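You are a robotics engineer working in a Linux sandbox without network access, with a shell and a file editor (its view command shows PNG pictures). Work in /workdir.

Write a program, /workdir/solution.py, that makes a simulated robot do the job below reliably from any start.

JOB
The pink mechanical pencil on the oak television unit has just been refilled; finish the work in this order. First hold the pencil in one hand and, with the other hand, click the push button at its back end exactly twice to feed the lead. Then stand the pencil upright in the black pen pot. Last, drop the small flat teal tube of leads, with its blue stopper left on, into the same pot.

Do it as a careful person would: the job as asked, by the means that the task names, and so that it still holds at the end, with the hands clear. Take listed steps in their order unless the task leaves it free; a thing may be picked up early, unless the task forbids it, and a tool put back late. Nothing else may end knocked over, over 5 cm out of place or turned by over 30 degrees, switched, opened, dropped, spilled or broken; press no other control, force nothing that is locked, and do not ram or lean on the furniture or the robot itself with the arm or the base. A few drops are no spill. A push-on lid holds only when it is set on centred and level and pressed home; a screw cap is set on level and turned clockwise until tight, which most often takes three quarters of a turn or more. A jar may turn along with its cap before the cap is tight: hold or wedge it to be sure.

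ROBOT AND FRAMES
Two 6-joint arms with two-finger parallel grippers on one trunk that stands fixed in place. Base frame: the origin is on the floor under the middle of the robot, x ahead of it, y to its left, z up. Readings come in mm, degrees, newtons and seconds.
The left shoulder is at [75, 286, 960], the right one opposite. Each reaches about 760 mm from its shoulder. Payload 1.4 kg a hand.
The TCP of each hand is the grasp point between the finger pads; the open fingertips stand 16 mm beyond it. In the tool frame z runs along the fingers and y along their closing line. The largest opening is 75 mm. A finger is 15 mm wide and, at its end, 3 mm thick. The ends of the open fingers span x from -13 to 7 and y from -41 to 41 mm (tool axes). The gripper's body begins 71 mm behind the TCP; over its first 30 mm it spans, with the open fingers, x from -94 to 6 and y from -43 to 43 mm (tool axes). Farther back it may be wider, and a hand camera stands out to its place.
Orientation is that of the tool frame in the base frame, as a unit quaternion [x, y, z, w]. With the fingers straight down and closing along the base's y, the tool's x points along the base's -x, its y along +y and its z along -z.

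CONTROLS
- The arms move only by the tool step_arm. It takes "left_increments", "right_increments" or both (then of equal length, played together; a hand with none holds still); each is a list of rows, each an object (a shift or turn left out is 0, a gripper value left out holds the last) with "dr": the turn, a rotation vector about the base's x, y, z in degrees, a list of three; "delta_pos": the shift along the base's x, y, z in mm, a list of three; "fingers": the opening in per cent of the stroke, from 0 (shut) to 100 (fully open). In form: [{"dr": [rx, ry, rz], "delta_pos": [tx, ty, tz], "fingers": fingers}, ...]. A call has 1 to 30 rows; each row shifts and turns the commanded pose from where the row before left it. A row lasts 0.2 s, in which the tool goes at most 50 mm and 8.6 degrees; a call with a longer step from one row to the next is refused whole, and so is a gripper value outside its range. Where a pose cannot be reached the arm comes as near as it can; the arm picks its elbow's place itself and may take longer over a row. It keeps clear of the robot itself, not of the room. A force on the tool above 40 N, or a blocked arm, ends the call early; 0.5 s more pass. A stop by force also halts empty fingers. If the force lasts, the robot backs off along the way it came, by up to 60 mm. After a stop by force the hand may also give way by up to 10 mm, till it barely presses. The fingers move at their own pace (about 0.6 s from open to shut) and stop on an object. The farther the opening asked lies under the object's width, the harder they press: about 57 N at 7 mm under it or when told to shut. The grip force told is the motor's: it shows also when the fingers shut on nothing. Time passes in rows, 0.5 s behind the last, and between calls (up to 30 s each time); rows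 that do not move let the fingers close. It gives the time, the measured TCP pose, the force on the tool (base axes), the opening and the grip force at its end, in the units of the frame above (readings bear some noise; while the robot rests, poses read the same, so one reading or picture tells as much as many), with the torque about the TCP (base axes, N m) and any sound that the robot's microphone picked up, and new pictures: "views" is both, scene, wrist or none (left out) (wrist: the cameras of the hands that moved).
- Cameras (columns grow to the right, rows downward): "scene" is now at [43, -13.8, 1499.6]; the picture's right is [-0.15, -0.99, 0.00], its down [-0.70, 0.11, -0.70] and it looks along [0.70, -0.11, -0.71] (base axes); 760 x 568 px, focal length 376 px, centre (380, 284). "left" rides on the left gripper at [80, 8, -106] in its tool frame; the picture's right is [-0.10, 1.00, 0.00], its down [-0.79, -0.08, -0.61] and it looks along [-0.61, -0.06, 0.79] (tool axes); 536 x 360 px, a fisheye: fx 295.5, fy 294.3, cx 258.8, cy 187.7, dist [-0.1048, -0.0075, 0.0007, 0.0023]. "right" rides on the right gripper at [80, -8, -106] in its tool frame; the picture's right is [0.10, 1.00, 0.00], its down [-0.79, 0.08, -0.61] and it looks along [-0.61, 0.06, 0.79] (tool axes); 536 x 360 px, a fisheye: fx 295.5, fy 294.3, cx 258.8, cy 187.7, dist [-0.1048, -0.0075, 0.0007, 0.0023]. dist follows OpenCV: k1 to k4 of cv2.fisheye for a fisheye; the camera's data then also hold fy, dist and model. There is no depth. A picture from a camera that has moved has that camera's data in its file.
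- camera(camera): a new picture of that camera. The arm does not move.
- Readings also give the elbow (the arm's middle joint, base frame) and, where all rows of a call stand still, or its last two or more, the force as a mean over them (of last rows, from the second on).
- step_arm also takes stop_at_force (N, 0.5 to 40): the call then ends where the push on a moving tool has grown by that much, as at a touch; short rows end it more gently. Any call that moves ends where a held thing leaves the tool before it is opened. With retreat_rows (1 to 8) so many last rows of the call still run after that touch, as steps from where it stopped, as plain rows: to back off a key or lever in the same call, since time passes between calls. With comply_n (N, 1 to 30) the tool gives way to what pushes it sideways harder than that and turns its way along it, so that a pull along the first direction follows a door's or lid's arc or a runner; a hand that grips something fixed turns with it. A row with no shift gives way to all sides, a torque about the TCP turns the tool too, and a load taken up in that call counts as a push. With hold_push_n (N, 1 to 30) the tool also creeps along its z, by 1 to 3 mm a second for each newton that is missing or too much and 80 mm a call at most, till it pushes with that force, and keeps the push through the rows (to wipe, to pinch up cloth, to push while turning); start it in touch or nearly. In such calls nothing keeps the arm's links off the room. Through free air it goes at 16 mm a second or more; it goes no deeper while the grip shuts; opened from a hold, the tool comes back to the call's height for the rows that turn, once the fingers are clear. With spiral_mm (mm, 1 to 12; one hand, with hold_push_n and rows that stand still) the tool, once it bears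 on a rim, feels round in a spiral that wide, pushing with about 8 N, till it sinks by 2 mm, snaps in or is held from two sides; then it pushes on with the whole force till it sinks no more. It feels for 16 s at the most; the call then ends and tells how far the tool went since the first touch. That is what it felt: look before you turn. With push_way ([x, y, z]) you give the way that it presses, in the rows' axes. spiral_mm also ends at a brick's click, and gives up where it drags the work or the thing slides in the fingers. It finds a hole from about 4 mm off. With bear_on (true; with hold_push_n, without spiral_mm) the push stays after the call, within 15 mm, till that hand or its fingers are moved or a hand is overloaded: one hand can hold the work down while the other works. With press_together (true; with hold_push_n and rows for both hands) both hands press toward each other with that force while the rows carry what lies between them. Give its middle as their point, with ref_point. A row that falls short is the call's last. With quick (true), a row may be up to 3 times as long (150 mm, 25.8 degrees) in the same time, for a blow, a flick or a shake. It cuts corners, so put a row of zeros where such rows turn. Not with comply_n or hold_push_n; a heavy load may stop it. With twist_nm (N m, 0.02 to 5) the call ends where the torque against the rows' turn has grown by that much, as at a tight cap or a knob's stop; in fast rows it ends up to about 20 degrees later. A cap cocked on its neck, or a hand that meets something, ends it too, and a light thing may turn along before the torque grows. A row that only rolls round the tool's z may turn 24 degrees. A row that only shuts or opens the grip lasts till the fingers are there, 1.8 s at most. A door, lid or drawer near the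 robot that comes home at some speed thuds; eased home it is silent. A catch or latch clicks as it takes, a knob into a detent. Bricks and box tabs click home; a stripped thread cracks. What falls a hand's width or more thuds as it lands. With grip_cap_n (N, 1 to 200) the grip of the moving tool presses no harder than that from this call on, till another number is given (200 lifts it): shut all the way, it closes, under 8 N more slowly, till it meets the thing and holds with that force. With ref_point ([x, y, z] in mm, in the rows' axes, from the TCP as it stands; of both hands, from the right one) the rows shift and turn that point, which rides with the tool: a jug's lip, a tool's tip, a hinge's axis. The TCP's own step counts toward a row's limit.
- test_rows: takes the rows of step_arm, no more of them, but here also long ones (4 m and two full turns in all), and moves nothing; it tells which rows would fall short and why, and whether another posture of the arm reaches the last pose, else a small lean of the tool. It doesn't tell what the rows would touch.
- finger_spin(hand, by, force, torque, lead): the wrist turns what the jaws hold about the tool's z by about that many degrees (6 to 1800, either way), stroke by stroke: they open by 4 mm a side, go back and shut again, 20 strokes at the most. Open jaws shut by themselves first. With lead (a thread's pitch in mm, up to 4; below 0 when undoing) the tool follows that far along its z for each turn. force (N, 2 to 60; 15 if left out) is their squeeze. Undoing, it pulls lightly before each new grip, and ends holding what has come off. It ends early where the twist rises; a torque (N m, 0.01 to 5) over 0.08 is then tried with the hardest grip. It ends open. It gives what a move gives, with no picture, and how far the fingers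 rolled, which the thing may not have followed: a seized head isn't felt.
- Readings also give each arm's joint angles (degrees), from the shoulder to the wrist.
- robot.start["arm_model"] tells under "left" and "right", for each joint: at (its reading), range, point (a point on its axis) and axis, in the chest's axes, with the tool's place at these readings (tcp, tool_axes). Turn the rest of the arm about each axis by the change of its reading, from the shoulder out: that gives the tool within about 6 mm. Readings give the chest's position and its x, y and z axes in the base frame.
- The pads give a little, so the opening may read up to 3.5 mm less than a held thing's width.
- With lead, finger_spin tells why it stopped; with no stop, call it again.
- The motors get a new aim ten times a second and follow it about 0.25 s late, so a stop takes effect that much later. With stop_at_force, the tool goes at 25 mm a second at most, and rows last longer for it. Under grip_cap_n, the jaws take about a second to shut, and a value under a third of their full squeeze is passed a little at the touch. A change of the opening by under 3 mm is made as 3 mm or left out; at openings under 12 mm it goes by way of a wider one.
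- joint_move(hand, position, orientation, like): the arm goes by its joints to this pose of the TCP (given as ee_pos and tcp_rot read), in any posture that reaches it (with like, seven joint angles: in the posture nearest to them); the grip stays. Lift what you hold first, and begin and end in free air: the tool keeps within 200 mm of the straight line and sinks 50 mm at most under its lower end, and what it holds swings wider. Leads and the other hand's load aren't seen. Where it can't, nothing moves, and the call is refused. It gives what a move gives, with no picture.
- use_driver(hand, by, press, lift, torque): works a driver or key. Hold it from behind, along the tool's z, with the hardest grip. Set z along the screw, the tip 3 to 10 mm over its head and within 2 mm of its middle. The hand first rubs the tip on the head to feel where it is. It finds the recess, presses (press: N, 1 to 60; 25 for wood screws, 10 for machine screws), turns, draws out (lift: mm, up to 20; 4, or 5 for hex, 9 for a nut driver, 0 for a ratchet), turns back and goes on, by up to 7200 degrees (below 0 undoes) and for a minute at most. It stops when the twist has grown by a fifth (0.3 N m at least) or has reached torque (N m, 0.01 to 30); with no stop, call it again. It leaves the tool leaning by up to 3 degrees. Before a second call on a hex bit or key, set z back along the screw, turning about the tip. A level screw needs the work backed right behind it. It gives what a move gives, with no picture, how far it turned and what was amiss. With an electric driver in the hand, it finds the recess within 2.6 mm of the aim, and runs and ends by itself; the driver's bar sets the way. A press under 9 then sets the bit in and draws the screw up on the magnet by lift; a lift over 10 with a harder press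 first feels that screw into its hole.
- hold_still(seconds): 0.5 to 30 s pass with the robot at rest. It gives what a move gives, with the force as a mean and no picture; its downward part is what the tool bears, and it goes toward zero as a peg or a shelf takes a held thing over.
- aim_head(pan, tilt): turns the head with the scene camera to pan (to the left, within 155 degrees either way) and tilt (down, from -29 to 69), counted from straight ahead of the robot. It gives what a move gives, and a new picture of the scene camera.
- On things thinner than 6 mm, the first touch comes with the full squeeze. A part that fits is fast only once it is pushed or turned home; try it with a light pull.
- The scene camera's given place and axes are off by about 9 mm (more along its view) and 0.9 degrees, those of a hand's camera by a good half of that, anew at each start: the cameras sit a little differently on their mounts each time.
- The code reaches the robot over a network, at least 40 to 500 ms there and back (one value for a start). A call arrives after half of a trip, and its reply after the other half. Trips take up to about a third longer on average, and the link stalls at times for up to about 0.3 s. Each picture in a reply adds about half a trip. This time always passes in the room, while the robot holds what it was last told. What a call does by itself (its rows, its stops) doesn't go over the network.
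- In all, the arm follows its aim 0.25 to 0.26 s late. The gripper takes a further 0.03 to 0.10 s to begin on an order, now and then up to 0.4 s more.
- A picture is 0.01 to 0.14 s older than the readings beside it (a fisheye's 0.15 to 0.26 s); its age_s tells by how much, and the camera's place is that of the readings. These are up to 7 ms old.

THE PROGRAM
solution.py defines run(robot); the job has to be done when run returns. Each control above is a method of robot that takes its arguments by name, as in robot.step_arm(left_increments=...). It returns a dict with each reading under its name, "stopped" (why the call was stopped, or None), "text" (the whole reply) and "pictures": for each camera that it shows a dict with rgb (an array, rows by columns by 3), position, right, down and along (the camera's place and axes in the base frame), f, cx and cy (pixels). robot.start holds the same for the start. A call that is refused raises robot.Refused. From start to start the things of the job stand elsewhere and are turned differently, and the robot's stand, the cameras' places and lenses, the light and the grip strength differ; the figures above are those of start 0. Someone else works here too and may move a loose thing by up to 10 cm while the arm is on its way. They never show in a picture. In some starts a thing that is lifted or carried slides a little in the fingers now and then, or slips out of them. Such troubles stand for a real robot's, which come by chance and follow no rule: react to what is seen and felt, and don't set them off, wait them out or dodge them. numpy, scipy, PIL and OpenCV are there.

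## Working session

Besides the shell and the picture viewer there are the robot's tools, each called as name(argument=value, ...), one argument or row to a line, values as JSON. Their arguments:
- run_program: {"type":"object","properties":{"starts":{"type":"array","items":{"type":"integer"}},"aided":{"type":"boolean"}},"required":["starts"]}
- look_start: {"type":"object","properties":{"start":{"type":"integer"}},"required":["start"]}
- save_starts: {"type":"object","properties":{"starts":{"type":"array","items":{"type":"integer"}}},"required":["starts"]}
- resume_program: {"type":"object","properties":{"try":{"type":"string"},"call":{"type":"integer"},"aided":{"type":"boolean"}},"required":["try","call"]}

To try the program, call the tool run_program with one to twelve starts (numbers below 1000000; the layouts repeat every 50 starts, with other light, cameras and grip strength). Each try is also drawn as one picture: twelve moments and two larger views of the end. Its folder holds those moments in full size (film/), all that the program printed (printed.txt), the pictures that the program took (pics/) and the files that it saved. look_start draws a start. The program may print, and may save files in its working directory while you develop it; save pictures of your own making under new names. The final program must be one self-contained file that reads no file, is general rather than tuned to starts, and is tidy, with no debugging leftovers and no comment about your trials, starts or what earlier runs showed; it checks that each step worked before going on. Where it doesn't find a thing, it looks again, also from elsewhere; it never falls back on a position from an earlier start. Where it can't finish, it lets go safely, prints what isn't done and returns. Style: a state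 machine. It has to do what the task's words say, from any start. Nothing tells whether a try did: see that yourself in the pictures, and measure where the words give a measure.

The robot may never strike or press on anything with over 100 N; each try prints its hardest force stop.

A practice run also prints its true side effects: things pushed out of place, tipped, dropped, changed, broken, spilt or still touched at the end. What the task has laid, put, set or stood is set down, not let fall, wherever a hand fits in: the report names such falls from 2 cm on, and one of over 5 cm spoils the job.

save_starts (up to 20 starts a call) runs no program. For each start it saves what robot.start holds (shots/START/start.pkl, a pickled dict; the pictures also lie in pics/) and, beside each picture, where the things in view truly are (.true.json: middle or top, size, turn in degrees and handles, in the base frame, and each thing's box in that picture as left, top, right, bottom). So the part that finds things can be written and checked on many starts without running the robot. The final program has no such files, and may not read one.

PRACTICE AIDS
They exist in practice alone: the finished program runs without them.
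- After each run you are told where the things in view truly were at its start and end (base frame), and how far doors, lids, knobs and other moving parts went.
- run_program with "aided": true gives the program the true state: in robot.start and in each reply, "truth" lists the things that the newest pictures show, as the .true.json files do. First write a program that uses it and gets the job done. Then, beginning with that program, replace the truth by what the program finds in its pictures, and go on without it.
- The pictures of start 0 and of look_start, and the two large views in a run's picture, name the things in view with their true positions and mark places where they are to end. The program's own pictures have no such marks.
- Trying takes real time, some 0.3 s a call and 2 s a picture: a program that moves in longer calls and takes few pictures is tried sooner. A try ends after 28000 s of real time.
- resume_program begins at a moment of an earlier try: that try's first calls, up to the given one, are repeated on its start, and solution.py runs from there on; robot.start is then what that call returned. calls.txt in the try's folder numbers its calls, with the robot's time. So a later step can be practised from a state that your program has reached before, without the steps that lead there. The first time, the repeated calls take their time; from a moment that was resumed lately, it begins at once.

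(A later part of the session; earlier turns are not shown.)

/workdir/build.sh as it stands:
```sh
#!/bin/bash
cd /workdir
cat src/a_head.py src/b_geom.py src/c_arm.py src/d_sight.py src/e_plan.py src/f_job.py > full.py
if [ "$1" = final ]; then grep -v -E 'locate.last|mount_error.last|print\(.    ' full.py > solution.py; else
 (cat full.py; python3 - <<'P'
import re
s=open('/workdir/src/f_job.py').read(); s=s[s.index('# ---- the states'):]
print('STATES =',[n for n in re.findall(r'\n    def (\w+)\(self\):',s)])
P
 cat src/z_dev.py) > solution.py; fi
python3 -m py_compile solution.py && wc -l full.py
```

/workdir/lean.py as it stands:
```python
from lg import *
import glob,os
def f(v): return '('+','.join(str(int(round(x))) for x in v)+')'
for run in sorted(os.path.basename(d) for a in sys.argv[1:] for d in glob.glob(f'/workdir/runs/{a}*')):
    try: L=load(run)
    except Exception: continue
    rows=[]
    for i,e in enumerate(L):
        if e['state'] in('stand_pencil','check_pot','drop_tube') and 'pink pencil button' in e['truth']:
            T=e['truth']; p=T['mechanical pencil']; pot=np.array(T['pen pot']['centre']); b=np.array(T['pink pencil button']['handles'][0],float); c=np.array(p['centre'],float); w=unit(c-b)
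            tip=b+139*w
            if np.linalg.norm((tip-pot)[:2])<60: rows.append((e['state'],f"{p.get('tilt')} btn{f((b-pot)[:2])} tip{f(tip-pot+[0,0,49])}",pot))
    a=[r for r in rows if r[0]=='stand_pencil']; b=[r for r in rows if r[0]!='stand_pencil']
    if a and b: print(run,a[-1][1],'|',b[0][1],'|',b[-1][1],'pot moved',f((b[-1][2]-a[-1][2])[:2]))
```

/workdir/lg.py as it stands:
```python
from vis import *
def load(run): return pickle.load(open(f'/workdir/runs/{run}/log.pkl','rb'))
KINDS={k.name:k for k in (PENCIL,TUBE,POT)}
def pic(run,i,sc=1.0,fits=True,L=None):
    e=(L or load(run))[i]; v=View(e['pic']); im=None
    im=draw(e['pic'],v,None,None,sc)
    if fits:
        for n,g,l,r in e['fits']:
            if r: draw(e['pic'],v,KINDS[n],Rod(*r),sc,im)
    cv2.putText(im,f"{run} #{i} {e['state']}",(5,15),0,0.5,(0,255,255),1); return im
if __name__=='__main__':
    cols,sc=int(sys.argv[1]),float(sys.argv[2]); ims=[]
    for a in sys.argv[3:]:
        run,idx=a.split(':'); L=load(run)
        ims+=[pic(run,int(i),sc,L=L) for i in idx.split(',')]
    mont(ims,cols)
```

```bash
cd /workdir && python3 lean.py 045 | cut -c1-170
```

```text
045_start212220 13 btn(-8,28) tip(-3,-4,85) | 13 btn(-9,40) tip(-2,8,5) | 13 btn(-9,40) tip(-2,8,5) pot moved (-1,2)
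045_start34524 11 btn(12,29) tip(-2,6,81) | 11 btn(14,36) tip(5,13,5) | 11 btn(14,36) tip(5,13,5) pot moved (2,0)
045_start534 13 btn(-4,33) tip(-6,1,85) | 15 btn(-5,42) tip(-3,7,5) | 15 btn(-5,42) tip(-3,7,5) pot moved (6,-1)
045_start628 11 btn(5,33) tip(-2,5,83) | 12 btn(1,41) tip(-6,11,5) | 12 btn(1,41) tip(-6,11,5) pot moved (1,0)
045_start67841 10 btn(9,23) tip(0,0,86) | 11 btn(10,39) tip(5,12,5) | 11 btn(11,39) tip(4,12,5) pot moved (9,6)
045_start733 11 btn(2,27) tip(-5,2,82) | 12 btn(0,40) tip(-7,12,5) | 12 btn(0,40) tip(-7,12,5) pot moved (2,0)
045_start738 11 btn(-6,-25) tip(-1,1,74) | 12 btn(-1,-41) tip(-8,-10,6) | 20 btn(2,-44) tip(-12,3,5) pot moved (2,-1)
045_start90003 13 btn(7,31) tip(-3,3,85) | 13 btn(7,40) tip(2,10,5) | 13 btn(7,40) tip(2,10,5) pot moved (3,6)
045_start933 12 btn(4,29) tip(-1,2,84) | 14 btn(7,40) tip(-7,10,5) | 14 btn(7,40) tip(-7,10,5) pot moved (1,0)
045_start934 13 btn(-4,30) tip(-4,-1,89) | 15 btn(-2,42) tip(-2,5,5) | 15 btn(-2,42) tip(-2,5,5) pot moved (2,0)
```

```bash
cd /workdir && ./build.sh final && cp solution.py final_v3.py && awk 'length>100' solution.py; grep -c -E 'locate\.last|mount_error\.last|_LOG|FAULT' solution.py; diff final_v2.py solution.py | grep '^>' | cut -c1-110
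```

```text
1379 full.py
0
>             "green": cv2.GaussianBlur(green - red, (0, 0), 1.7),
> POT_MOUTH = replace(POT, edges=POT.edges[:2], least_match=0.16)     # close by, without its foot
>     blank = np.zeros(view.maps["black"].shape, np.uint8)
>     inside = cv2.fillConvexPoly(blank, pot_outline(view, pot, -3), 1) > 0
>     if kind is PENCIL:
>         coloured = view.maps["magenta"][inside] > 0.15
>     else:       # the tube is faint behind the mesh, so it is set against the pot's own grey
>         green, black = view.maps["green"][inside], view.maps["black"][inside] > 0.8
>         coloured = green > (np.median(green[black]) if black.any() else 0) + 0.09
>     return coloured.sum() * pixel ** 2
>         self.plumb = -UP        # the way down, as the pot's axis shows it to the left hand
>     def note_contents(self, view, handled):
>         """Take from a close view of the pot which of the things handled so far are in it."""
>                         if kind in handled and patch_in_pot(view, kind, self.pot) > least_area}
> 
>     def pot_close_by(self, view, expected):
>         """The pot in a view from its rim, where a pencil in it is the better landmark."""
>         if PENCIL in self.potted and self.leaning:
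>             pencil = self.leaning.shifted(expected.end)
>             if seen := locate(view, PENCIL, Guess.near(pencil, 12, 0.08)):
>                 return expected.shifted(seen.at(20) - pencil.at(20))
>         return locate(view, POT_MOUTH, Guess.near(expected, 10, 0.04))
>             rise = 0.2 * toward + 0.065 * fingers - self.plumb      # or it rolls round the rim
>             room.plumb = seen.way
>             self.room.note_contents(view, self.handled)
>         seen = room.pot_close_by(self.look("left"), seen)
```

run_program(
  starts=[510003,521106,532217,543320,554424,565533,576634,587738,598840,609941,611045,622128],
)

```text
start 510003: the program ran to its end; ended at 279 s after 128 calls; force stops 0; side effects: none; picture: runs/046_start510003/film.png
truly, at the start (base frame, mm): mechanical pencil middle [500.0, -111.0, 716.0], turned 0.0 degrees; pen pot middle [602.0, 270.0, 759.0], turned -168.0 degrees; lead tube middle [500.0, 64.0, 713.0], turned 0.0 degrees
truly, at the end (base frame, mm): mechanical pencil middle [612.0, 298.0, 773.0], turned 180.0 degrees; pink pencil button middle [619.0, 312.0, 839.0], slid to -0.0 (shut 0.0, open 3.0); pen pot middle [606.0, 276.0, 759.0], turned -167.0 degrees; lead tube middle [619.0, 269.0, 749.0], turned -92.0 degrees; lead tube cap middle [600.0, 267.0, 721.0], turned -92.0 degrees; pen middle [400.0, 800.0, 715.0], turned -90.0 degrees; pen middle [500.0, 800.0, 715.0], turned -90.0 degrees; top grey drawer middle [471.0, 690.0, 549.0], slid to 0.0 (shut 0.0, open 400.0)
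truly, parts that move: top grey drawer slides from 0 (shut) to 400 (open) mm: 0 at the start, 0 to 0 on the way, 0 at the end; pink pencil button slides from 0 (shut) to 3 (open) mm: -0 at the start, -0 to 3 on the way, -0 at the end; wood door turns from 0 (shut) to 100 (open) degrees: 0 at the start, 0 to 0 on the way, 0 at the end
The job is done.

start 521106: the program ran to its end; ended at 366 s after 170 calls; force stops 0; side effects: none; picture: runs/046_start521106/film.png
truly, at the start (base frame, mm): mechanical pencil middle [550.0, -111.0, 716.0], turned 0.0 degrees; pen pot middle [637.0, 151.0, 759.0], turned -175.0 degrees; lead tube middle [550.0, 64.0, 713.0], turned 0.0 degrees
truly, at the end (base frame, mm): mechanical pencil middle [651.0, 173.0, 773.0], turned 138.0 degrees; pink pencil button middle [659.0, 187.0, 839.0], slid to -0.0 (shut 0.0, open 3.0); pen pot middle [642.0, 151.0, 759.0], turned -173.0 degrees; lead tube middle [644.0, 149.0, 732.0], turned -98.0 degrees; pen middle [450.0, 800.0, 715.0], turned -90.0 degrees; pen middle [550.0, 800.0, 715.0], turned -90.0 degrees; top grey drawer middle [521.0, 690.0, 549.0], slid to 0.0 (shut 0.0, open 400.0); lead tube cap middle [613.0, 153.0, 719.0], turned -98.0 degrees
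truly, parts that move: top grey drawer slides from 0 (shut) to 400 (open) mm: 0 at the start, 0 to 0 on the way, 0 at the end; pink pencil button slides from 0 (shut) to 3 (open) mm: -0 at the start, -0 to 3 on the way, -0 at the end; wood door turns from 0 (shut) to 100 (open) degrees: 0 at the start, 0 to 0 on the way, 0 at the end
Setback: the fingers did not shut on the tube of leads.
The job is done.

start 532217: the program ran to its end; ended at 388 s after 185 calls; force stops 0; side effects: none; picture: runs/046_start532217/film.png
truly, at the start (base frame, mm): mechanical pencil middle [550.0, -161.0, 716.0], turned 0.0 degrees; pen pot middle [601.0, 105.0, 759.0], turned -2.0 degrees; lead tube middle [550.0, 14.0, 713.0], turned 0.0 degrees
truly, at the end (base frame, mm): mechanical pencil middle [613.0, 127.0, 773.0], turned 132.0 degrees; pink pencil button middle [620.0, 139.0, 840.0], slid to -0.0 (shut 0.0, open 3.0); pen pot middle [603.0, 106.0, 759.0], turned -2.0 degrees; lead tube middle [605.0, 105.0, 733.0], turned -106.0 degrees; pen middle [450.0, 750.0, 715.0], turned -90.0 degrees; pen middle [550.0, 750.0, 715.0], turned -90.0 degrees; top grey drawer middle [521.0, 640.0, 549.0], slid to 0.0 (shut 0.0, open 400.0); lead tube cap middle [574.0, 113.0, 719.0], turned -106.0 degrees
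truly, parts that move: top grey drawer slides from 0 (shut) to 400 (open) mm: 0 at the start, 0 to 0 on the way, 0 at the end; pink pencil button slides from 0 (shut) to 3 (open) mm: -0 at the start, -0 to 3 on the way, -0 at the end; wood door turns from 0 (shut) to 100 (open) degrees: 0 at the start, 0 to 0 on the way, 0 at the end
The job is done.

start 543320: the program ran to its end; ended at 291 s after 142 calls; force stops 0; side effects: none; picture: runs/046_start543320/film.png
truly, at the start (base frame, mm): mechanical pencil middle [550.0, -61.0, 716.0], turned 0.0 degrees; pen pot middle [682.0, 339.0, 759.0], turned -122.0 degrees; lead tube middle [550.0, 114.0, 713.0], turned 0.0 degrees
truly, at the end (base frame, mm): mechanical pencil middle [691.0, 346.0, 764.0], turned 177.0 degrees; pink pencil button middle [683.0, 384.0, 820.0], slid to -0.0 (shut 0.0, open 3.0); pen pot middle [686.0, 345.0, 759.0], turned -118.0 degrees; lead tube middle [686.0, 327.0, 747.0], turned -63.0 degrees; lead tube cap middle [662.0, 328.0, 722.0], turned -63.0 degrees; pen middle [550.0, 850.0, 715.0], turned -90.0 degrees; top grey drawer middle [521.0, 740.0, 549.0], slid to 0.0 (shut 0.0, open 400.0)
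truly, parts that move: top grey drawer slides from 0 (shut) to 400 (open) mm: 0 at the start, 0 to 0 on the way, 0 at the end; pink pencil button slides from 0 (shut) to 3 (open) mm: -0 at the start, -0 to 3 on the way, -0 at the end; wood door turns from 0 (shut) to 100 (open) degrees: 0 at the start, 0 to 0 on the way, 0 at the end
The job is done.

start 554424: the program ran to its end; ended at 272 s after 134 calls; force stops 0; side effects: none; picture: runs/046_start554424/film.png
truly, at the start (base frame, mm): mechanical pencil middle [500.0, -111.0, 716.0], turned 0.0 degrees; pen pot middle [585.0, 112.0, 759.0], turned -44.0 degrees; lead tube middle [500.0, 64.0, 713.0], turned 0.0 degrees
truly, at the end (base frame, mm): mechanical pencil middle [593.0, 136.0, 774.0], turned -169.0 degrees; pink pencil button middle [599.0, 148.0, 840.0], slid to -0.0 (shut 0.0, open 3.0); pen pot middle [588.0, 112.0, 759.0], turned -43.0 degrees; lead tube middle [585.0, 110.0, 732.0], turned 65.0 degrees; pen middle [400.0, 800.0, 715.0], turned -90.0 degrees; pen middle [500.0, 800.0, 715.0], turned -90.0 degrees; top grey drawer middle [471.0, 690.0, 549.0], slid to 0.0 (shut 0.0, open 400.0)
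truly, parts that move: top grey drawer slides from 0 (shut) to 400 (open) mm: 0 at the start, 0 to 0 on the way, 0 at the end; pink pencil button slides from 0 (shut) to 3 (open) mm: -0 at the start, -0 to 3 on the way, -0 at the end; wood door turns from 0 (shut) to 100 (open) degrees: 0 at the start, 0 to 0 on the way, 0 at the end
The job is done.

start 565533: the program ran to its end; ended at 276 s after 142 calls; force stops 0; side effects: none; picture: runs/046_start565533/film.png
truly, at the start (base frame, mm): mechanical pencil middle [550.0, -111.0, 716.0], turned 0.0 degrees; pen pot middle [659.0, 100.0, 759.0], turned -116.0 degrees; lead tube middle [550.0, 64.0, 713.0], turned 0.0 degrees
truly, at the end (base frame, mm): mechanical pencil middle [656.0, 103.0, 765.0], turned -176.0 degrees; pink pencil button middle [694.0, 116.0, 820.0], slid to -0.0 (shut 0.0, open 3.0); pen pot middle [659.0, 100.0, 759.0], turned -116.0 degrees; lead tube middle [680.0, 103.0, 752.0], turned -68.0 degrees; pen middle [450.0, 800.0, 715.0], turned -90.0 degrees; pen middle [550.0, 800.0, 715.0], turned -90.0 degrees; top grey drawer middle [521.0, 690.0, 549.0], slid to 0.0 (shut 0.0, open 400.0)
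truly, parts that move: top grey drawer slides from 0 (shut) to 400 (open) mm: 0 at the start, 0 to 0 on the way, 0 at the end; pink pencil button slides from 0 (shut) to 3 (open) mm: -0 at the start, -0 to 3 on the way, -0 at the end; wood door turns from 0 (shut) to 100 (open) degrees: 0 at the start, 0 to 0 on the way, 0 at the end
The job is done.

start 576634: the program ran to its end; ended at 298 s after 142 calls; force stops 0; side effects: none; picture: runs/046_start576634/film.png
truly, at the start (base frame, mm): mechanical pencil middle [550.0, -161.0, 716.0], turned 0.0 degrees; pen pot middle [685.0, 235.0, 759.0], turned 90.0 degrees; lead tube middle [550.0, 14.0, 713.0], turned 0.0 degrees
truly, at the end (base frame, mm): mechanical pencil middle [687.0, 258.0, 773.0], turned 170.0 degrees; pink pencil button middle [689.0, 274.0, 839.0], slid to -0.0 (shut 0.0, open 3.0); pen pot middle [687.0, 235.0, 759.0], turned 90.0 degrees; lead tube middle [688.0, 235.0, 734.0], turned -86.0 degrees; pen middle [450.0, 750.0, 715.0], turned -90.0 degrees; pen middle [550.0, 750.0, 715.0], turned -90.0 degrees; top grey drawer middle [521.0, 640.0, 549.0], slid to 0.0 (shut 0.0, open 400.0); lead tube cap middle [658.0, 233.0, 719.0], turned -86.0 degrees
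truly, parts that move: top grey drawer slides from 0 (shut) to 400 (open) mm: 0 at the start, 0 to 0 on the way, 0 at the end; pink pencil button slides from 0 (shut) to 3 (open) mm: -0 at the start, -0 to 3 on the way, -0 at the end; wood door turns from 0 (shut) to 100 (open) degrees: 0 at the start, 0 to 0 on the way, 0 at the end
The job is done.

start 587738: the program ran to its end; ended at 274 s after 132 calls; force stops 0; side effects: none; picture: runs/046_start587738/film.png
truly, at the start (base frame, mm): mechanical pencil middle [450.0, -111.0, 716.0], turned 0.0 degrees; pen pot middle [547.0, 177.0, 759.0], turned -67.0 degrees; lead tube middle [450.0, 64.0, 713.0], turned 0.0 degrees
truly, at the end (base frame, mm): mechanical pencil middle [553.0, 203.0, 773.0], turned 175.0 degrees; pink pencil button middle [556.0, 217.0, 840.0], slid to -0.0 (shut 0.0, open 3.0); pen pot middle [552.0, 179.0, 759.0], turned -66.0 degrees; lead tube middle [550.0, 179.0, 732.0], turned 77.0 degrees; pen middle [450.0, 800.0, 715.0], turned -90.0 degrees; top grey drawer middle [421.0, 690.0, 549.0], slid to 0.0 (shut 0.0, open 400.0); lead tube cap middle [580.0, 173.0, 746.0], turned 77.0 degrees
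truly, parts that move: top grey drawer slides from 0 (shut) to 400 (open) mm: 0 at the start, 0 to 0 on the way, 0 at the end; pink pencil button slides from 0 (shut) to 3 (open) mm: -0 at the start, -0 to 3 on the way, -0 at the end; wood door turns from 0 (shut) to 100 (open) degrees: 0 at the start, 0 to 0 on the way, 0 at the end
The job is done.

start 598840: the program ran to its end; ended at 302 s after 139 calls; force stops 0; side effects: none; picture: runs/046_start598840/film.png
truly, at the start (base frame, mm): mechanical pencil middle [550.0, -111.0, 716.0], turned 0.0 degrees; pen pot middle [703.0, 214.0, 759.0], turned 170.0 degrees; lead tube middle [550.0, 64.0, 713.0], turned 0.0 degrees
truly, at the end (base frame, mm): mechanical pencil middle [700.0, 240.0, 774.0], turned 173.0 degrees; pink pencil button middle [697.0, 252.0, 840.0], slid to -0.0 (shut 0.0, open 3.0); pen pot middle [705.0, 216.0, 759.0], turned 170.0 degrees; lead tube middle [707.0, 214.0, 733.0], turned -85.0 degrees; pen middle [450.0, 800.0, 715.0], turned -90.0 degrees; pen middle [550.0, 800.0, 715.0], turned -90.0 degrees; top grey drawer middle [521.0, 690.0, 549.0], slid to 0.0 (shut 0.0, open 400.0); lead tube cap middle [676.0, 211.0, 719.0], turned -85.0 degrees
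truly, parts that move: top grey drawer slides from 0 (shut) to 400 (open) mm: 0 at the start, 0 to 0 on the way, 0 at the end; pink pencil button slides from 0 (shut) to 3 (open) mm: -0 at the start, -0 to 3 on the way, -0 at the end; wood door turns from 0 (shut) to 100 (open) degrees: 0 at the start, 0 to 0 on the way, 0 at the end
The job is done.

start 609941: the program ran to its end; ended at 272 s after 146 calls; force stops 0; side effects: none; picture: runs/046_start609941/film.png
truly, at the start (base frame, mm): mechanical pencil middle [500.0, -111.0, 716.0], turned 0.0 degrees; pen pot middle [519.0, 189.0, 759.0], turned -169.0 degrees; lead tube middle [500.0, 64.0, 713.0], turned 0.0 degrees
truly, at the end (base frame, mm): mechanical pencil middle [530.0, 219.0, 773.0], turned 176.0 degrees; pink pencil button middle [533.0, 232.0, 840.0], slid to -0.0 (shut 0.0, open 3.0); pen pot middle [524.0, 195.0, 759.0], turned -169.0 degrees; lead tube middle [522.0, 195.0, 732.0], turned 91.0 degrees; pen middle [400.0, 800.0, 715.0], turned -90.0 degrees; pen middle [500.0, 800.0, 715.0], turned -90.0 degrees; top grey drawer middle [471.0, 690.0, 549.0], slid to 0.0 (shut 0.0, open 400.0)
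truly, parts that move: top grey drawer slides from 0 (shut) to 400 (open) mm: 0 at the start, 0 to 0 on the way, 0 at the end; pink pencil button slides from 0 (shut) to 3 (open) mm: -0 at the start, -0 to 3 on the way, -0 at the end; wood door turns from 0 (shut) to 100 (open) degrees: 0 at the start, 0 to 0 on the way, 0 at the end
The job is done.

start 611045: the program ran to its end; ended at 283 s after 144 calls; force stops 0; side effects: none; picture: runs/046_start611045/film.png
truly, at the start (base frame, mm): mechanical pencil middle [550.0, -161.0, 716.0], turned 0.0 degrees; pen pot middle [675.0, 215.0, 759.0], turned -5.0 degrees; lead tube middle [550.0, 14.0, 713.0], turned 0.0 degrees
truly, at the end (base frame, mm): mechanical pencil middle [667.0, 236.0, 773.0], turned -158.0 degrees; pink pencil button middle [666.0, 251.0, 839.0], slid to -0.0 (shut 0.0, open 3.0); pen pot middle [678.0, 215.0, 759.0], turned -5.0 degrees; lead tube middle [685.0, 209.0, 753.0], turned -78.0 degrees; pen middle [450.0, 750.0, 715.0], turned -90.0 degrees; pen middle [550.0, 750.0, 715.0], turned -90.0 degrees; top grey drawer middle [521.0, 640.0, 549.0], slid to 0.0 (shut 0.0, open 400.0); lead tube cap middle [685.0, 209.0, 719.0], turned -78.0 degrees; eraser middle [600.0, 880.0, 716.0], turned -75.0 degrees
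truly, parts that move: top grey drawer slides from 0 (shut) to 400 (open) mm: 0 at the start, 0 to 0 on the way, 0 at the end; pink pencil button slides from 0 (shut) to 3 (open) mm: -0 at the start, -0 to 3 on the way, -0 at the end; wood door turns from 0 (shut) to 100 (open) degrees: 0 at the start, 0 to 0 on the way, 0 at the end
The job is done.

start 622128: the program ran to its end; ended at 276 s after 134 calls; force stops 0; side effects: none; picture: runs/046_start622128/film.png
truly, at the start (base frame, mm): mechanical pencil middle [500.0, -61.0, 716.0], turned 0.0 degrees; pen pot middle [633.0, 241.0, 759.0], turned 93.0 degrees; lead tube middle [500.0, 114.0, 713.0], turned 0.0 degrees; lead tube cap middle [500.0, 80.0, 713.0], turned 0.0 degrees
truly, at the end (base frame, mm): mechanical pencil middle [637.0, 266.0, 774.0], turned -165.0 degrees; pink pencil button middle [639.0, 279.0, 840.0], slid to -0.0 (shut 0.0, open 3.0); pen pot middle [634.0, 242.0, 759.0], turned 92.0 degrees; lead tube middle [635.0, 239.0, 732.0], turned -103.0 degrees; lead tube cap middle [605.0, 246.0, 719.0], turned -103.0 degrees; pen middle [400.0, 850.0, 715.0], turned -90.0 degrees; pen middle [500.0, 850.0, 715.0], turned -90.0 degrees; top grey drawer middle [471.0, 740.0, 549.0], slid to 0.0 (shut 0.0, open 400.0)
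truly, parts that move: top grey drawer slides from 0 (shut) to 400 (open) mm: 0 at the start, 0 to 0 on the way, 0 at the end; pink pencil button slides from 0 (shut) to 3 (open) mm: -0 at the start, -0 to 3 on the way, -0 at the end; wood door turns from 0 (shut) to 100 (open) degrees: 0 at the start, 0 to 0 on the way, 0 at the end
The job is done.
```

```bash
cd /workdir && cmp solution.py final_v3.py && echo same && wc -l solution.py && ls runs | tail -15 && ls runs/046_543320 2>/dev/null
```

```text
same
1376 solution.py
045_start90003
045_start933
045_start934
046_start510003
046_start521106
046_start532217
046_start543320
046_start554424
046_start565533
046_start576634
046_start587738
046_start598840
046_start609941
046_start611045
046_start622128
```

```bash
cd /workdir && sed -n 1,420p solution.py
```

```text
"""Click the pink pencil twice, stand it in the pen pot, then drop the tube of leads in too.

The right hand picks the pencil up and the left one clicks it with the side of its shut
fingers.  The left hand, which alone reaches the pot, then takes the pencil over and stands it
in, point down, and fetches the tube.  The joint readings are a few degrees off the truth, so
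every close approach is steered by the camera of the hand that makes it; each of these cameras
is first calibrated on the outline of its own fingers.  Clicks are counted by their sound.

Lengths are in mm and angles in degrees.  Places along the pencil count from the end of its
button, places along the tube from the end of its stopper.
"""
import contextlib
import functools
import itertools
from dataclasses import dataclass, replace

import cv2
import numpy as np
from scipy.spatial import cKDTree
from scipy.spatial.transform import Rotation

UP = np.array([0.0, 0.0, 1.0])
TOP_Z = 710.0            # height of the television unit; every grasp feels for it anew
POT_RADIUS = 40.0
POT_HEIGHT = 98.0
POT_FLOOR = 4.0
STROKE = 75.0            # widest opening of the fingers
EMPTY = 3.0              # fingers that have shut farther than this hold nothing
AJAR = 22.0              # how far the fingers open over the pot
LIGHT_GRIP, TUBE_GRIP, FULL_GRIP = 6, 25, 200       # limits of the fingers' force, in newtons
CAMERA = np.array([80.0, 0.0, -106.0])      # where a hand carries its camera
CLICKS = 2


# ---------------------------------------------------------------------------------- geometry

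def unit(vector):
    vector = np.asarray(vector, float)
    return vector / np.maximum(np.linalg.norm(vector, axis=-1, keepdims=True), 1e-9)


def turn(axis, degrees):
    """Rotation matrix about a unit axis."""
    x, y, z = axis
    cross = np.array([[0, -z, y], [z, 0, -x], [-y, x, 0]])
    angle = np.radians(degrees)
    return np.eye(3) + np.sin(angle) * cross + (1 - np.cos(angle)) * cross @ cross


def turn_vector(matrix):
    return Rotation.from_matrix(matrix).as_rotvec(degrees=True)


def heading(azimuth, elevation=0.0):
    a, e = np.radians([azimuth, elevation])
    return np.array([np.cos(e) * np.cos(a), np.cos(e) * np.sin(a), np.sin(e)])


def azimuth_of(vector):
    return np.degrees(np.arctan2(vector[1], vector[0]))


def angle_between(a, b):
    return np.degrees(np.arccos(np.clip(unit(a) @ unit(b), -1, 1)))


def axes_from(z, x):
    """Axes with z as given and x as near to the given one as can be."""
    z = unit(z)
    x = unit(x - z * np.dot(x, z))
    return np.column_stack([x, np.cross(z, x), z])


def aligning(own_way, way, fingers):
    """Tool axes that turn the tool's `own_way` into `way`, with z nearest to `fingers`."""
    return axes_from(way, fingers) @ axes_from(own_way, UP).T


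@dataclass
class Pose:
    place: np.ndarray
    axes: np.ndarray

    @staticmethod
    def putting(local, at, axes):
        """The pose with these axes that has its own point `local` at the place `at`."""
        return Pose(at - axes @ np.asarray(local, float), axes)

    def outer(self, local):
        return self.place + np.asarray(local, float) @ self.axes.T

    def inner(self, point):
        return (point - self.place) @ self.axes

    def shifted(self, by):
        return Pose(self.place + by, self.axes)

    def backed(self, distance):
        return self.shifted(-distance * self.axes[:, 2])

    def toward(self, other, share):
        step = Rotation.from_rotvec(share * turn_vector(other.axes @ self.axes.T), degrees=True)
        return Pose(self.place + share * (other.place - self.place), step.as_matrix() @ self.axes)


@dataclass
class Rod:
    """The axis of a long thing: its back end and the way to its other end."""
    end: np.ndarray
    way: np.ndarray

    @staticmethod
    def through(point, mark, way):
        return Rod(point - mark * way, way)

    def at(self, mark):
        return self.end + np.multiply.outer(mark, self.way)

    def mark_of(self, point):
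        return (point - self.end) @ self.way

    def agrees(self, other, distance):
        """Whether the other rod points the same way and lies within this distance, from above."""
        apart = np.linalg.norm((self.at(40) - other.at(40))[:2])
        return apart < distance and angle_between(self.way, other.way) < 15

    def shifted(self, by):
        return Rod(self.end + by, self.way)

    def into(self, pose):
        return Rod(pose.inner(self.end), self.way @ pose.axes)

    def out_of(self, pose):
        return Rod(pose.outer(self.end), pose.axes @ self.way)


# ------------------------------------------------------------------------------------- robot

class Trouble(Exception):
    """A step did not work; the job has to take stock before it goes on."""


class Link:
    """Passes calls to the robot, and keeps the newest readings and all sounds heard."""

    def __init__(self, robot):
        self.robot = robot
        self.readings = dict(robot.start)
        self.sounds = ""

    def call(self, control, **arguments):
        try:
            reply = getattr(self.robot, control)(**arguments)
        except self.robot.Refused as refusal:
            raise Trouble(f"{control} was refused: {refusal}") from refusal
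        self.readings.update(reply)
        self.sounds += f" {reply.get('heard', '')}"
        return reply

    def clicks(self):
        return self.sounds.count("click")

    def stopper_loose(self):
        return self.sounds.rfind("pop") > self.sounds.rfind("snap")

    def picture(self, camera):
        return self.call("camera", camera=camera)["pictures"][camera]


def box_points(*spans, step=16):
    ticks = [np.linspace(low, high, 2 + int(abs(high - low) / step)) for low, high in spans]
    return np.stack(np.meshgrid(*ticks), -1).reshape(-1, 3)


@functools.lru_cache(maxsize=None)
def hand_points(gap):
    """Points that outline the fingers, the gripper's body, the wrist and the camera."""
    parts = [box_points((-94, 6), (-45, 45), (-100, -68), step=25),
             box_points((-72, -14), (-30, 30), (-215, -100), step=30),
             box_points((-14, 65), (-6, 6), (-128, -114), step=25),
             box_points((65, 98), (-22, 22), (-130, -95), step=20)]
    for z, back, thickness in ((16, -11, 3), (4, -18, 5), (-10, -28, 9), (-28, -43, 14),
                               (-47, -60, 20)):
        parts += [[(x, side * (gap / 2 + thickness), z) for x in (back, back / 2, 7)]
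                  for side in (-1, 1)]
    return np.vstack(parts)


class Arm:
    JOINTS = [0, 1, 3, 4, 5, 6]                             # the readings that are real joints
    LAG = np.array([0.17, 0.62, 0.45, 0.38, 0.30, 0.33])    # how far each trails in friction
    WORKING = np.array([30.0, 50, 80, 20, 90, 0])

    def __init__(self, link, side):
        self.link, self.side = link, side
        start = link.robot.start
        model = start["arm_model"][side]
        chest = Pose(np.array(start["chest position"]), np.array(start["chest axes"]).T)
        self.zero = np.array(model["at"])[self.JOINTS]
        self.pivots = chest.outer(np.array(model["point"])[self.JOINTS])
        self.hinges = unit(np.array(model["axis"])[self.JOINTS]) @ chest.axes.T
        tool = np.array(model["tool_axes"])
        self.home = Pose(chest.outer(model["tcp"]), chest.axes @ axes_from(tool[2], tool[0]))
        self.limits = np.array(model["range"], float)[self.JOINTS]
        self.limits[2, 0] = 9           # a nearly straight elbow steers badly,
        self.limits[4] = 12, 168        # and so does a wrist that lies along its pitch axis
        self.aim = self.joints()        # the joint angles last commanded
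        self.held = None                # what the fingers hold, a Held
        self.mount_error = np.zeros(3)  # from its camera's true place to the given one
        self.offset = np.zeros(3)       # from where the survey saw a thing to where this hand did

    def pose(self):
        readings = self.link.readings
        return Pose(np.array(readings[f"{self.side}_ee_pos"], float),
                    Rotation.from_quat(readings[f"{self.side}_tcp_rot"]).as_matrix())

    def joints(self):
        read = np.array(self.link.readings[f"{self.side}_joint angles"])[self.JOINTS]
        solved = self.solve(self.pose(), read)
        return read if solved is None else solved

    def gap(self):
        return self.link.readings[f"{self.side}_finger_gap"]

    def chain(self, joints):
        """The tool's pose, and a point on the axis and the axis of every joint."""
        axes, shift, pivots, hinges = np.eye(3), np.zeros(3), [], []
        for pivot, hinge, angle in zip(self.pivots, self.hinges, joints - self.zero):
            pivots.append(axes @ pivot + shift)
            hinges.append(axes @ hinge)
            axes = axes @ turn(hinge, angle)
            shift = pivots[-1] - axes @ pivot
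        tool = Pose(axes @ self.home.place + shift, axes @ self.home.axes)
        return tool, np.array(pivots), np.array(hinges)

    def forward(self, joints):
        return self.chain(joints)[0]

    def solve(self, pose, seed=None):
        """Joint angles for a pose, or None where it is out of reach."""
        joints = np.array(self.WORKING if seed is None else seed, float)
        for _ in range(30):
            tool, pivots, hinges = self.chain(joints)
            miss = np.r_[pose.place - tool.place,
                         200 * np.radians(turn_vector(pose.axes @ tool.axes.T))]
            if np.linalg.norm(miss) < 0.05:
                return joints
            slope = np.vstack([np.cross(hinges, tool.place - pivots).T, 200 * hinges.T])
            step = np.degrees(np.linalg.solve(slope.T @ slope + 20 * np.eye(6), slope.T @ miss))
            joints = joints + step * min(1, 25 / np.abs(step).max())
            joints = np.clip(joints, self.limits[:, 0] - 10, self.limits[:, 1] + 10)
        return None

    def leeway(self, joints):
        """Degrees left to the nearest end of a joint's range."""
        if joints is None:
            return -np.inf
        return min((joints - self.limits[:, 0]).min(), (self.limits[:, 1] - joints).min())

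    def outline(self, pose):
        """Points that outline the hand and what it holds."""
        points = hand_points(round(self.gap()))
        if self.held:
            points = np.vstack([points, self.held.rod.at(np.linspace(0, self.held.kind.length, 8))])
        return pose.outer(points)

    def play(self, rows, settle, **options):
        rows = rows + [{"delta_pos": [0, 0, 0]}] * settle
        for first in range(0, len(rows), 30):
            options[f"{self.side}_increments"] = rows[first:first + 30]
            reply = self.link.call("step_arm", **options)
            if reply["stopped"]:
                self.link.call("hold_still", seconds=0.5)
                self.aim = self.joints()
                raise Trouble(f"the {self.side} arm was stopped: {reply['stopped']}")
        if self.held and self.gap() < EMPTY:
            raise Trouble(f"the {self.held.kind.name} slipped out of the {self.side} hand")

    def command(self, aims, opening=None, settle=2):
        """Send these joint angles as rows, one after the other."""
        poses = [self.forward(joints) for joints in [self.aim, *aims]]
        rows = []
        for before, after in zip(poses, poses[1:]):
            shift, twist = after.place - before.place, turn_vector(after.axes @ before.axes.T)
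            parts = int(max(np.linalg.norm(shift) / 48, np.linalg.norm(twist) / 8.3)) + 1
            row = {"delta_pos": (shift / parts).tolist(), "dr": (twist / parts).tolist()}
            rows += [row] * parts
        if opening is not None:
            rows[0] = dict(rows[0], fingers=100 * opening / STROKE)
        self.aim = aims[-1]
        self.play(rows, settle)

    def follow(self, path, opening=None):
        """Go through free air along a path of joint angles, leading each joint by its lag."""
        lead = np.clip(self.aim - path[0], -self.LAG, self.LAG)
        aims = []
        for before, after in zip(path, path[1:]):
            lead = np.clip(lead + 12 * (after - before), -self.LAG, self.LAG)
            aims.append(after + lead)
        self.command(aims, opening)
        reached = self.joints()
        self.aim = np.clip(self.aim, reached - self.LAG - 0.4, reached + self.LAG + 0.4)

    def shares(self, length, angle, pace):
        """Shares of a way, row by row, that start and stop softly."""
        count = int(max(length / pace, 4.5 * angle / pace) + 3)
        return 0.5 - 0.5 * np.cos(np.linspace(0, np.pi, count + 1))

    def straight_path(self, goal, pace):
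        start, path = self.pose(), [self.joints()]
        angle = np.linalg.norm(turn_vector(goal.axes @ start.axes.T))
        for share in self.shares(np.linalg.norm(goal.place - start.place), angle, pace)[1:]:
            path.append(self.solve(start.toward(goal, share), path[-1]))
            if self.leeway(path[-1]) < 0:
                raise Trouble(f"the {self.side} arm cannot follow a straight line there")
        return path

    def slide(self, goal, pace=12, opening=None, within=3.0):
        """Go straight to a pose, and correct what friction has left over."""
        for _ in range(3):
            self.follow(self.straight_path(goal, pace), opening)
            if np.linalg.norm(self.pose().place - goal.place) < within:
                break

    def swing(self, goal, opening=None):
        """Go to a set of joint angles with all joints in step."""
        start = self.joints()
        poses = [self.forward(start + share * (goal - start)) for share in np.linspace(0, 1, 9)]
        length = sum(np.linalg.norm(b.place - a.place) for a, b in zip(poses, poses[1:]))
        angle = max(np.abs(goal - start).max(),
                    np.linalg.norm(turn_vector(poses[-1].axes @ poses[0].axes.T)))
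        shares = self.shares(length, angle, 20 if self.held else 28)
        self.follow([start + share * (goal - start) for share in shares], opening)
        if np.linalg.norm(self.pose().place - poses[-1].place) > 30:
            self.aim = self.joints()
            raise Trouble(f"the {self.side} arm did not get where it was sent")

    def push(self, by, pace=4, opening=None, settle=1):
        """Shift the commanded pose whatever is in the way; the soft joints make a light push."""
        start, aims = self.forward(self.aim), [self.aim]
        count = int(np.linalg.norm(by) / pace) + 1
        for step in range(1, count + 1):
            aims.append(self.solve(start.shifted(by * step / count), aims[-1]))
            if self.leeway(aims[-1]) < 0:
                raise Trouble(f"the {self.side} arm cannot push that far")
        self.command(aims[1:], opening, settle)

    def trailing(self):
        """How far the commanded place lies beyond the measured one."""
        return self.forward(self.aim).place - self.pose().place

    def slack(self):
        """How far the hand trails its command, by friction alone, on its way down."""
        joints = self.joints()
        lower = self.solve(self.pose().shifted(-3 * UP), joints)
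        ahead = joints if lower is None else joints + self.LAG * np.sign(lower - joints)
        return max(self.forward(joints).place[2] - self.forward(ahead).place[2], 6)

    def relax(self):
        """Stop pushing, so that the hand does not spring when it lets go."""
        self.command([self.joints()], settle=1)

    def set_fingers(self, opening, force=FULL_GRIP):
        self.play([{"fingers": 100 * opening / STROKE}], settle=3, grip_cap_n=force)

    def grips(self):
        return EMPTY < self.gap() < 15


# ------------------------------------------------------------------------------------- sight

def ramp(values, low, high):
    return np.clip((values - low) / (high - low), 0, 1)


class View:
    """A picture, its camera, and the colour maps in which the things stand out."""

    def __init__(self, picture):
        self.camera = Pose(np.array(picture["position"], float),
                           np.column_stack([picture["right"], picture["down"], picture["along"]]))
        self.focal = np.array([picture["f"], picture.get("fy", picture["f"])])
        self.centre = np.array([picture["cx"], picture["cy"]])
        angles = np.linspace(0, 1.35, 400)
        if picture.get("model") == "fisheye":
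            radii = angles * np.polyval([*picture["dist"][::-1], 1], angles ** 2)
        else:
            radii = np.tan(angles)
        self.lens = angles, radii

        smooth = cv2.GaussianBlur(picture["rgb"].astype(np.float32), (0, 0), 0.7)
        red, green, blue = np.log(smooth + 8).transpose(2, 0, 1)
        magenta = red + blue - 2 * green
        wood = (red - blue > 0.6) & (magenta < -0.2)
        shade = np.percentile(red[wood] if wood.sum() > 2000 else red, 60) - red
        self.maps = {
            "magenta": ramp(magenta, 0.3, 1.1) * ramp(red - green, 0.1, 0.4),
            "pink": ramp(magenta, -0.2, 0.3) * ramp(red - green, 0.03, 0.18),
            "blue": ramp(blue - red, 0.2, 1.0),
            "teal": ramp(green - red, -0.25, 0.15),
            "green": cv2.GaussianBlur(green - red, (0, 0), 1.7),
            "wood": wood.astype(np.float32),
            "dark": ramp(shade, -0.1, 0.9),
            "black": ramp(shade, 0.2, 0.7) * ramp(blue - red, -0.8, -0.25),
        }

    def pixels(self, points):
        local = self.camera.inner(points)
        across = np.hypot(local[..., 0], local[..., 1]) + 1e-9
        radius = np.interp(np.arctan2(across, local[..., 2]), *self.lens, right=99)
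        return self.centre + self.focal * local[..., :2] * (radius / across)[..., None]

    def rays(self, pixels):
        flat = (pixels - self.centre) / self.focal
        angle = np.interp(np.linalg.norm(flat, axis=-1), *self.lens[::-1])[..., None]
        return np.concatenate([unit(flat) * np.sin(angle), np.cos(angle)], -1) @ self.camera.axes.T

    def sample(self, colour, points):
        """The map's values at an array of rows of points; NaN outside the picture."""
        return cv2.remap(self.maps[colour], self.pixels(points).astype(np.float32), None,
```

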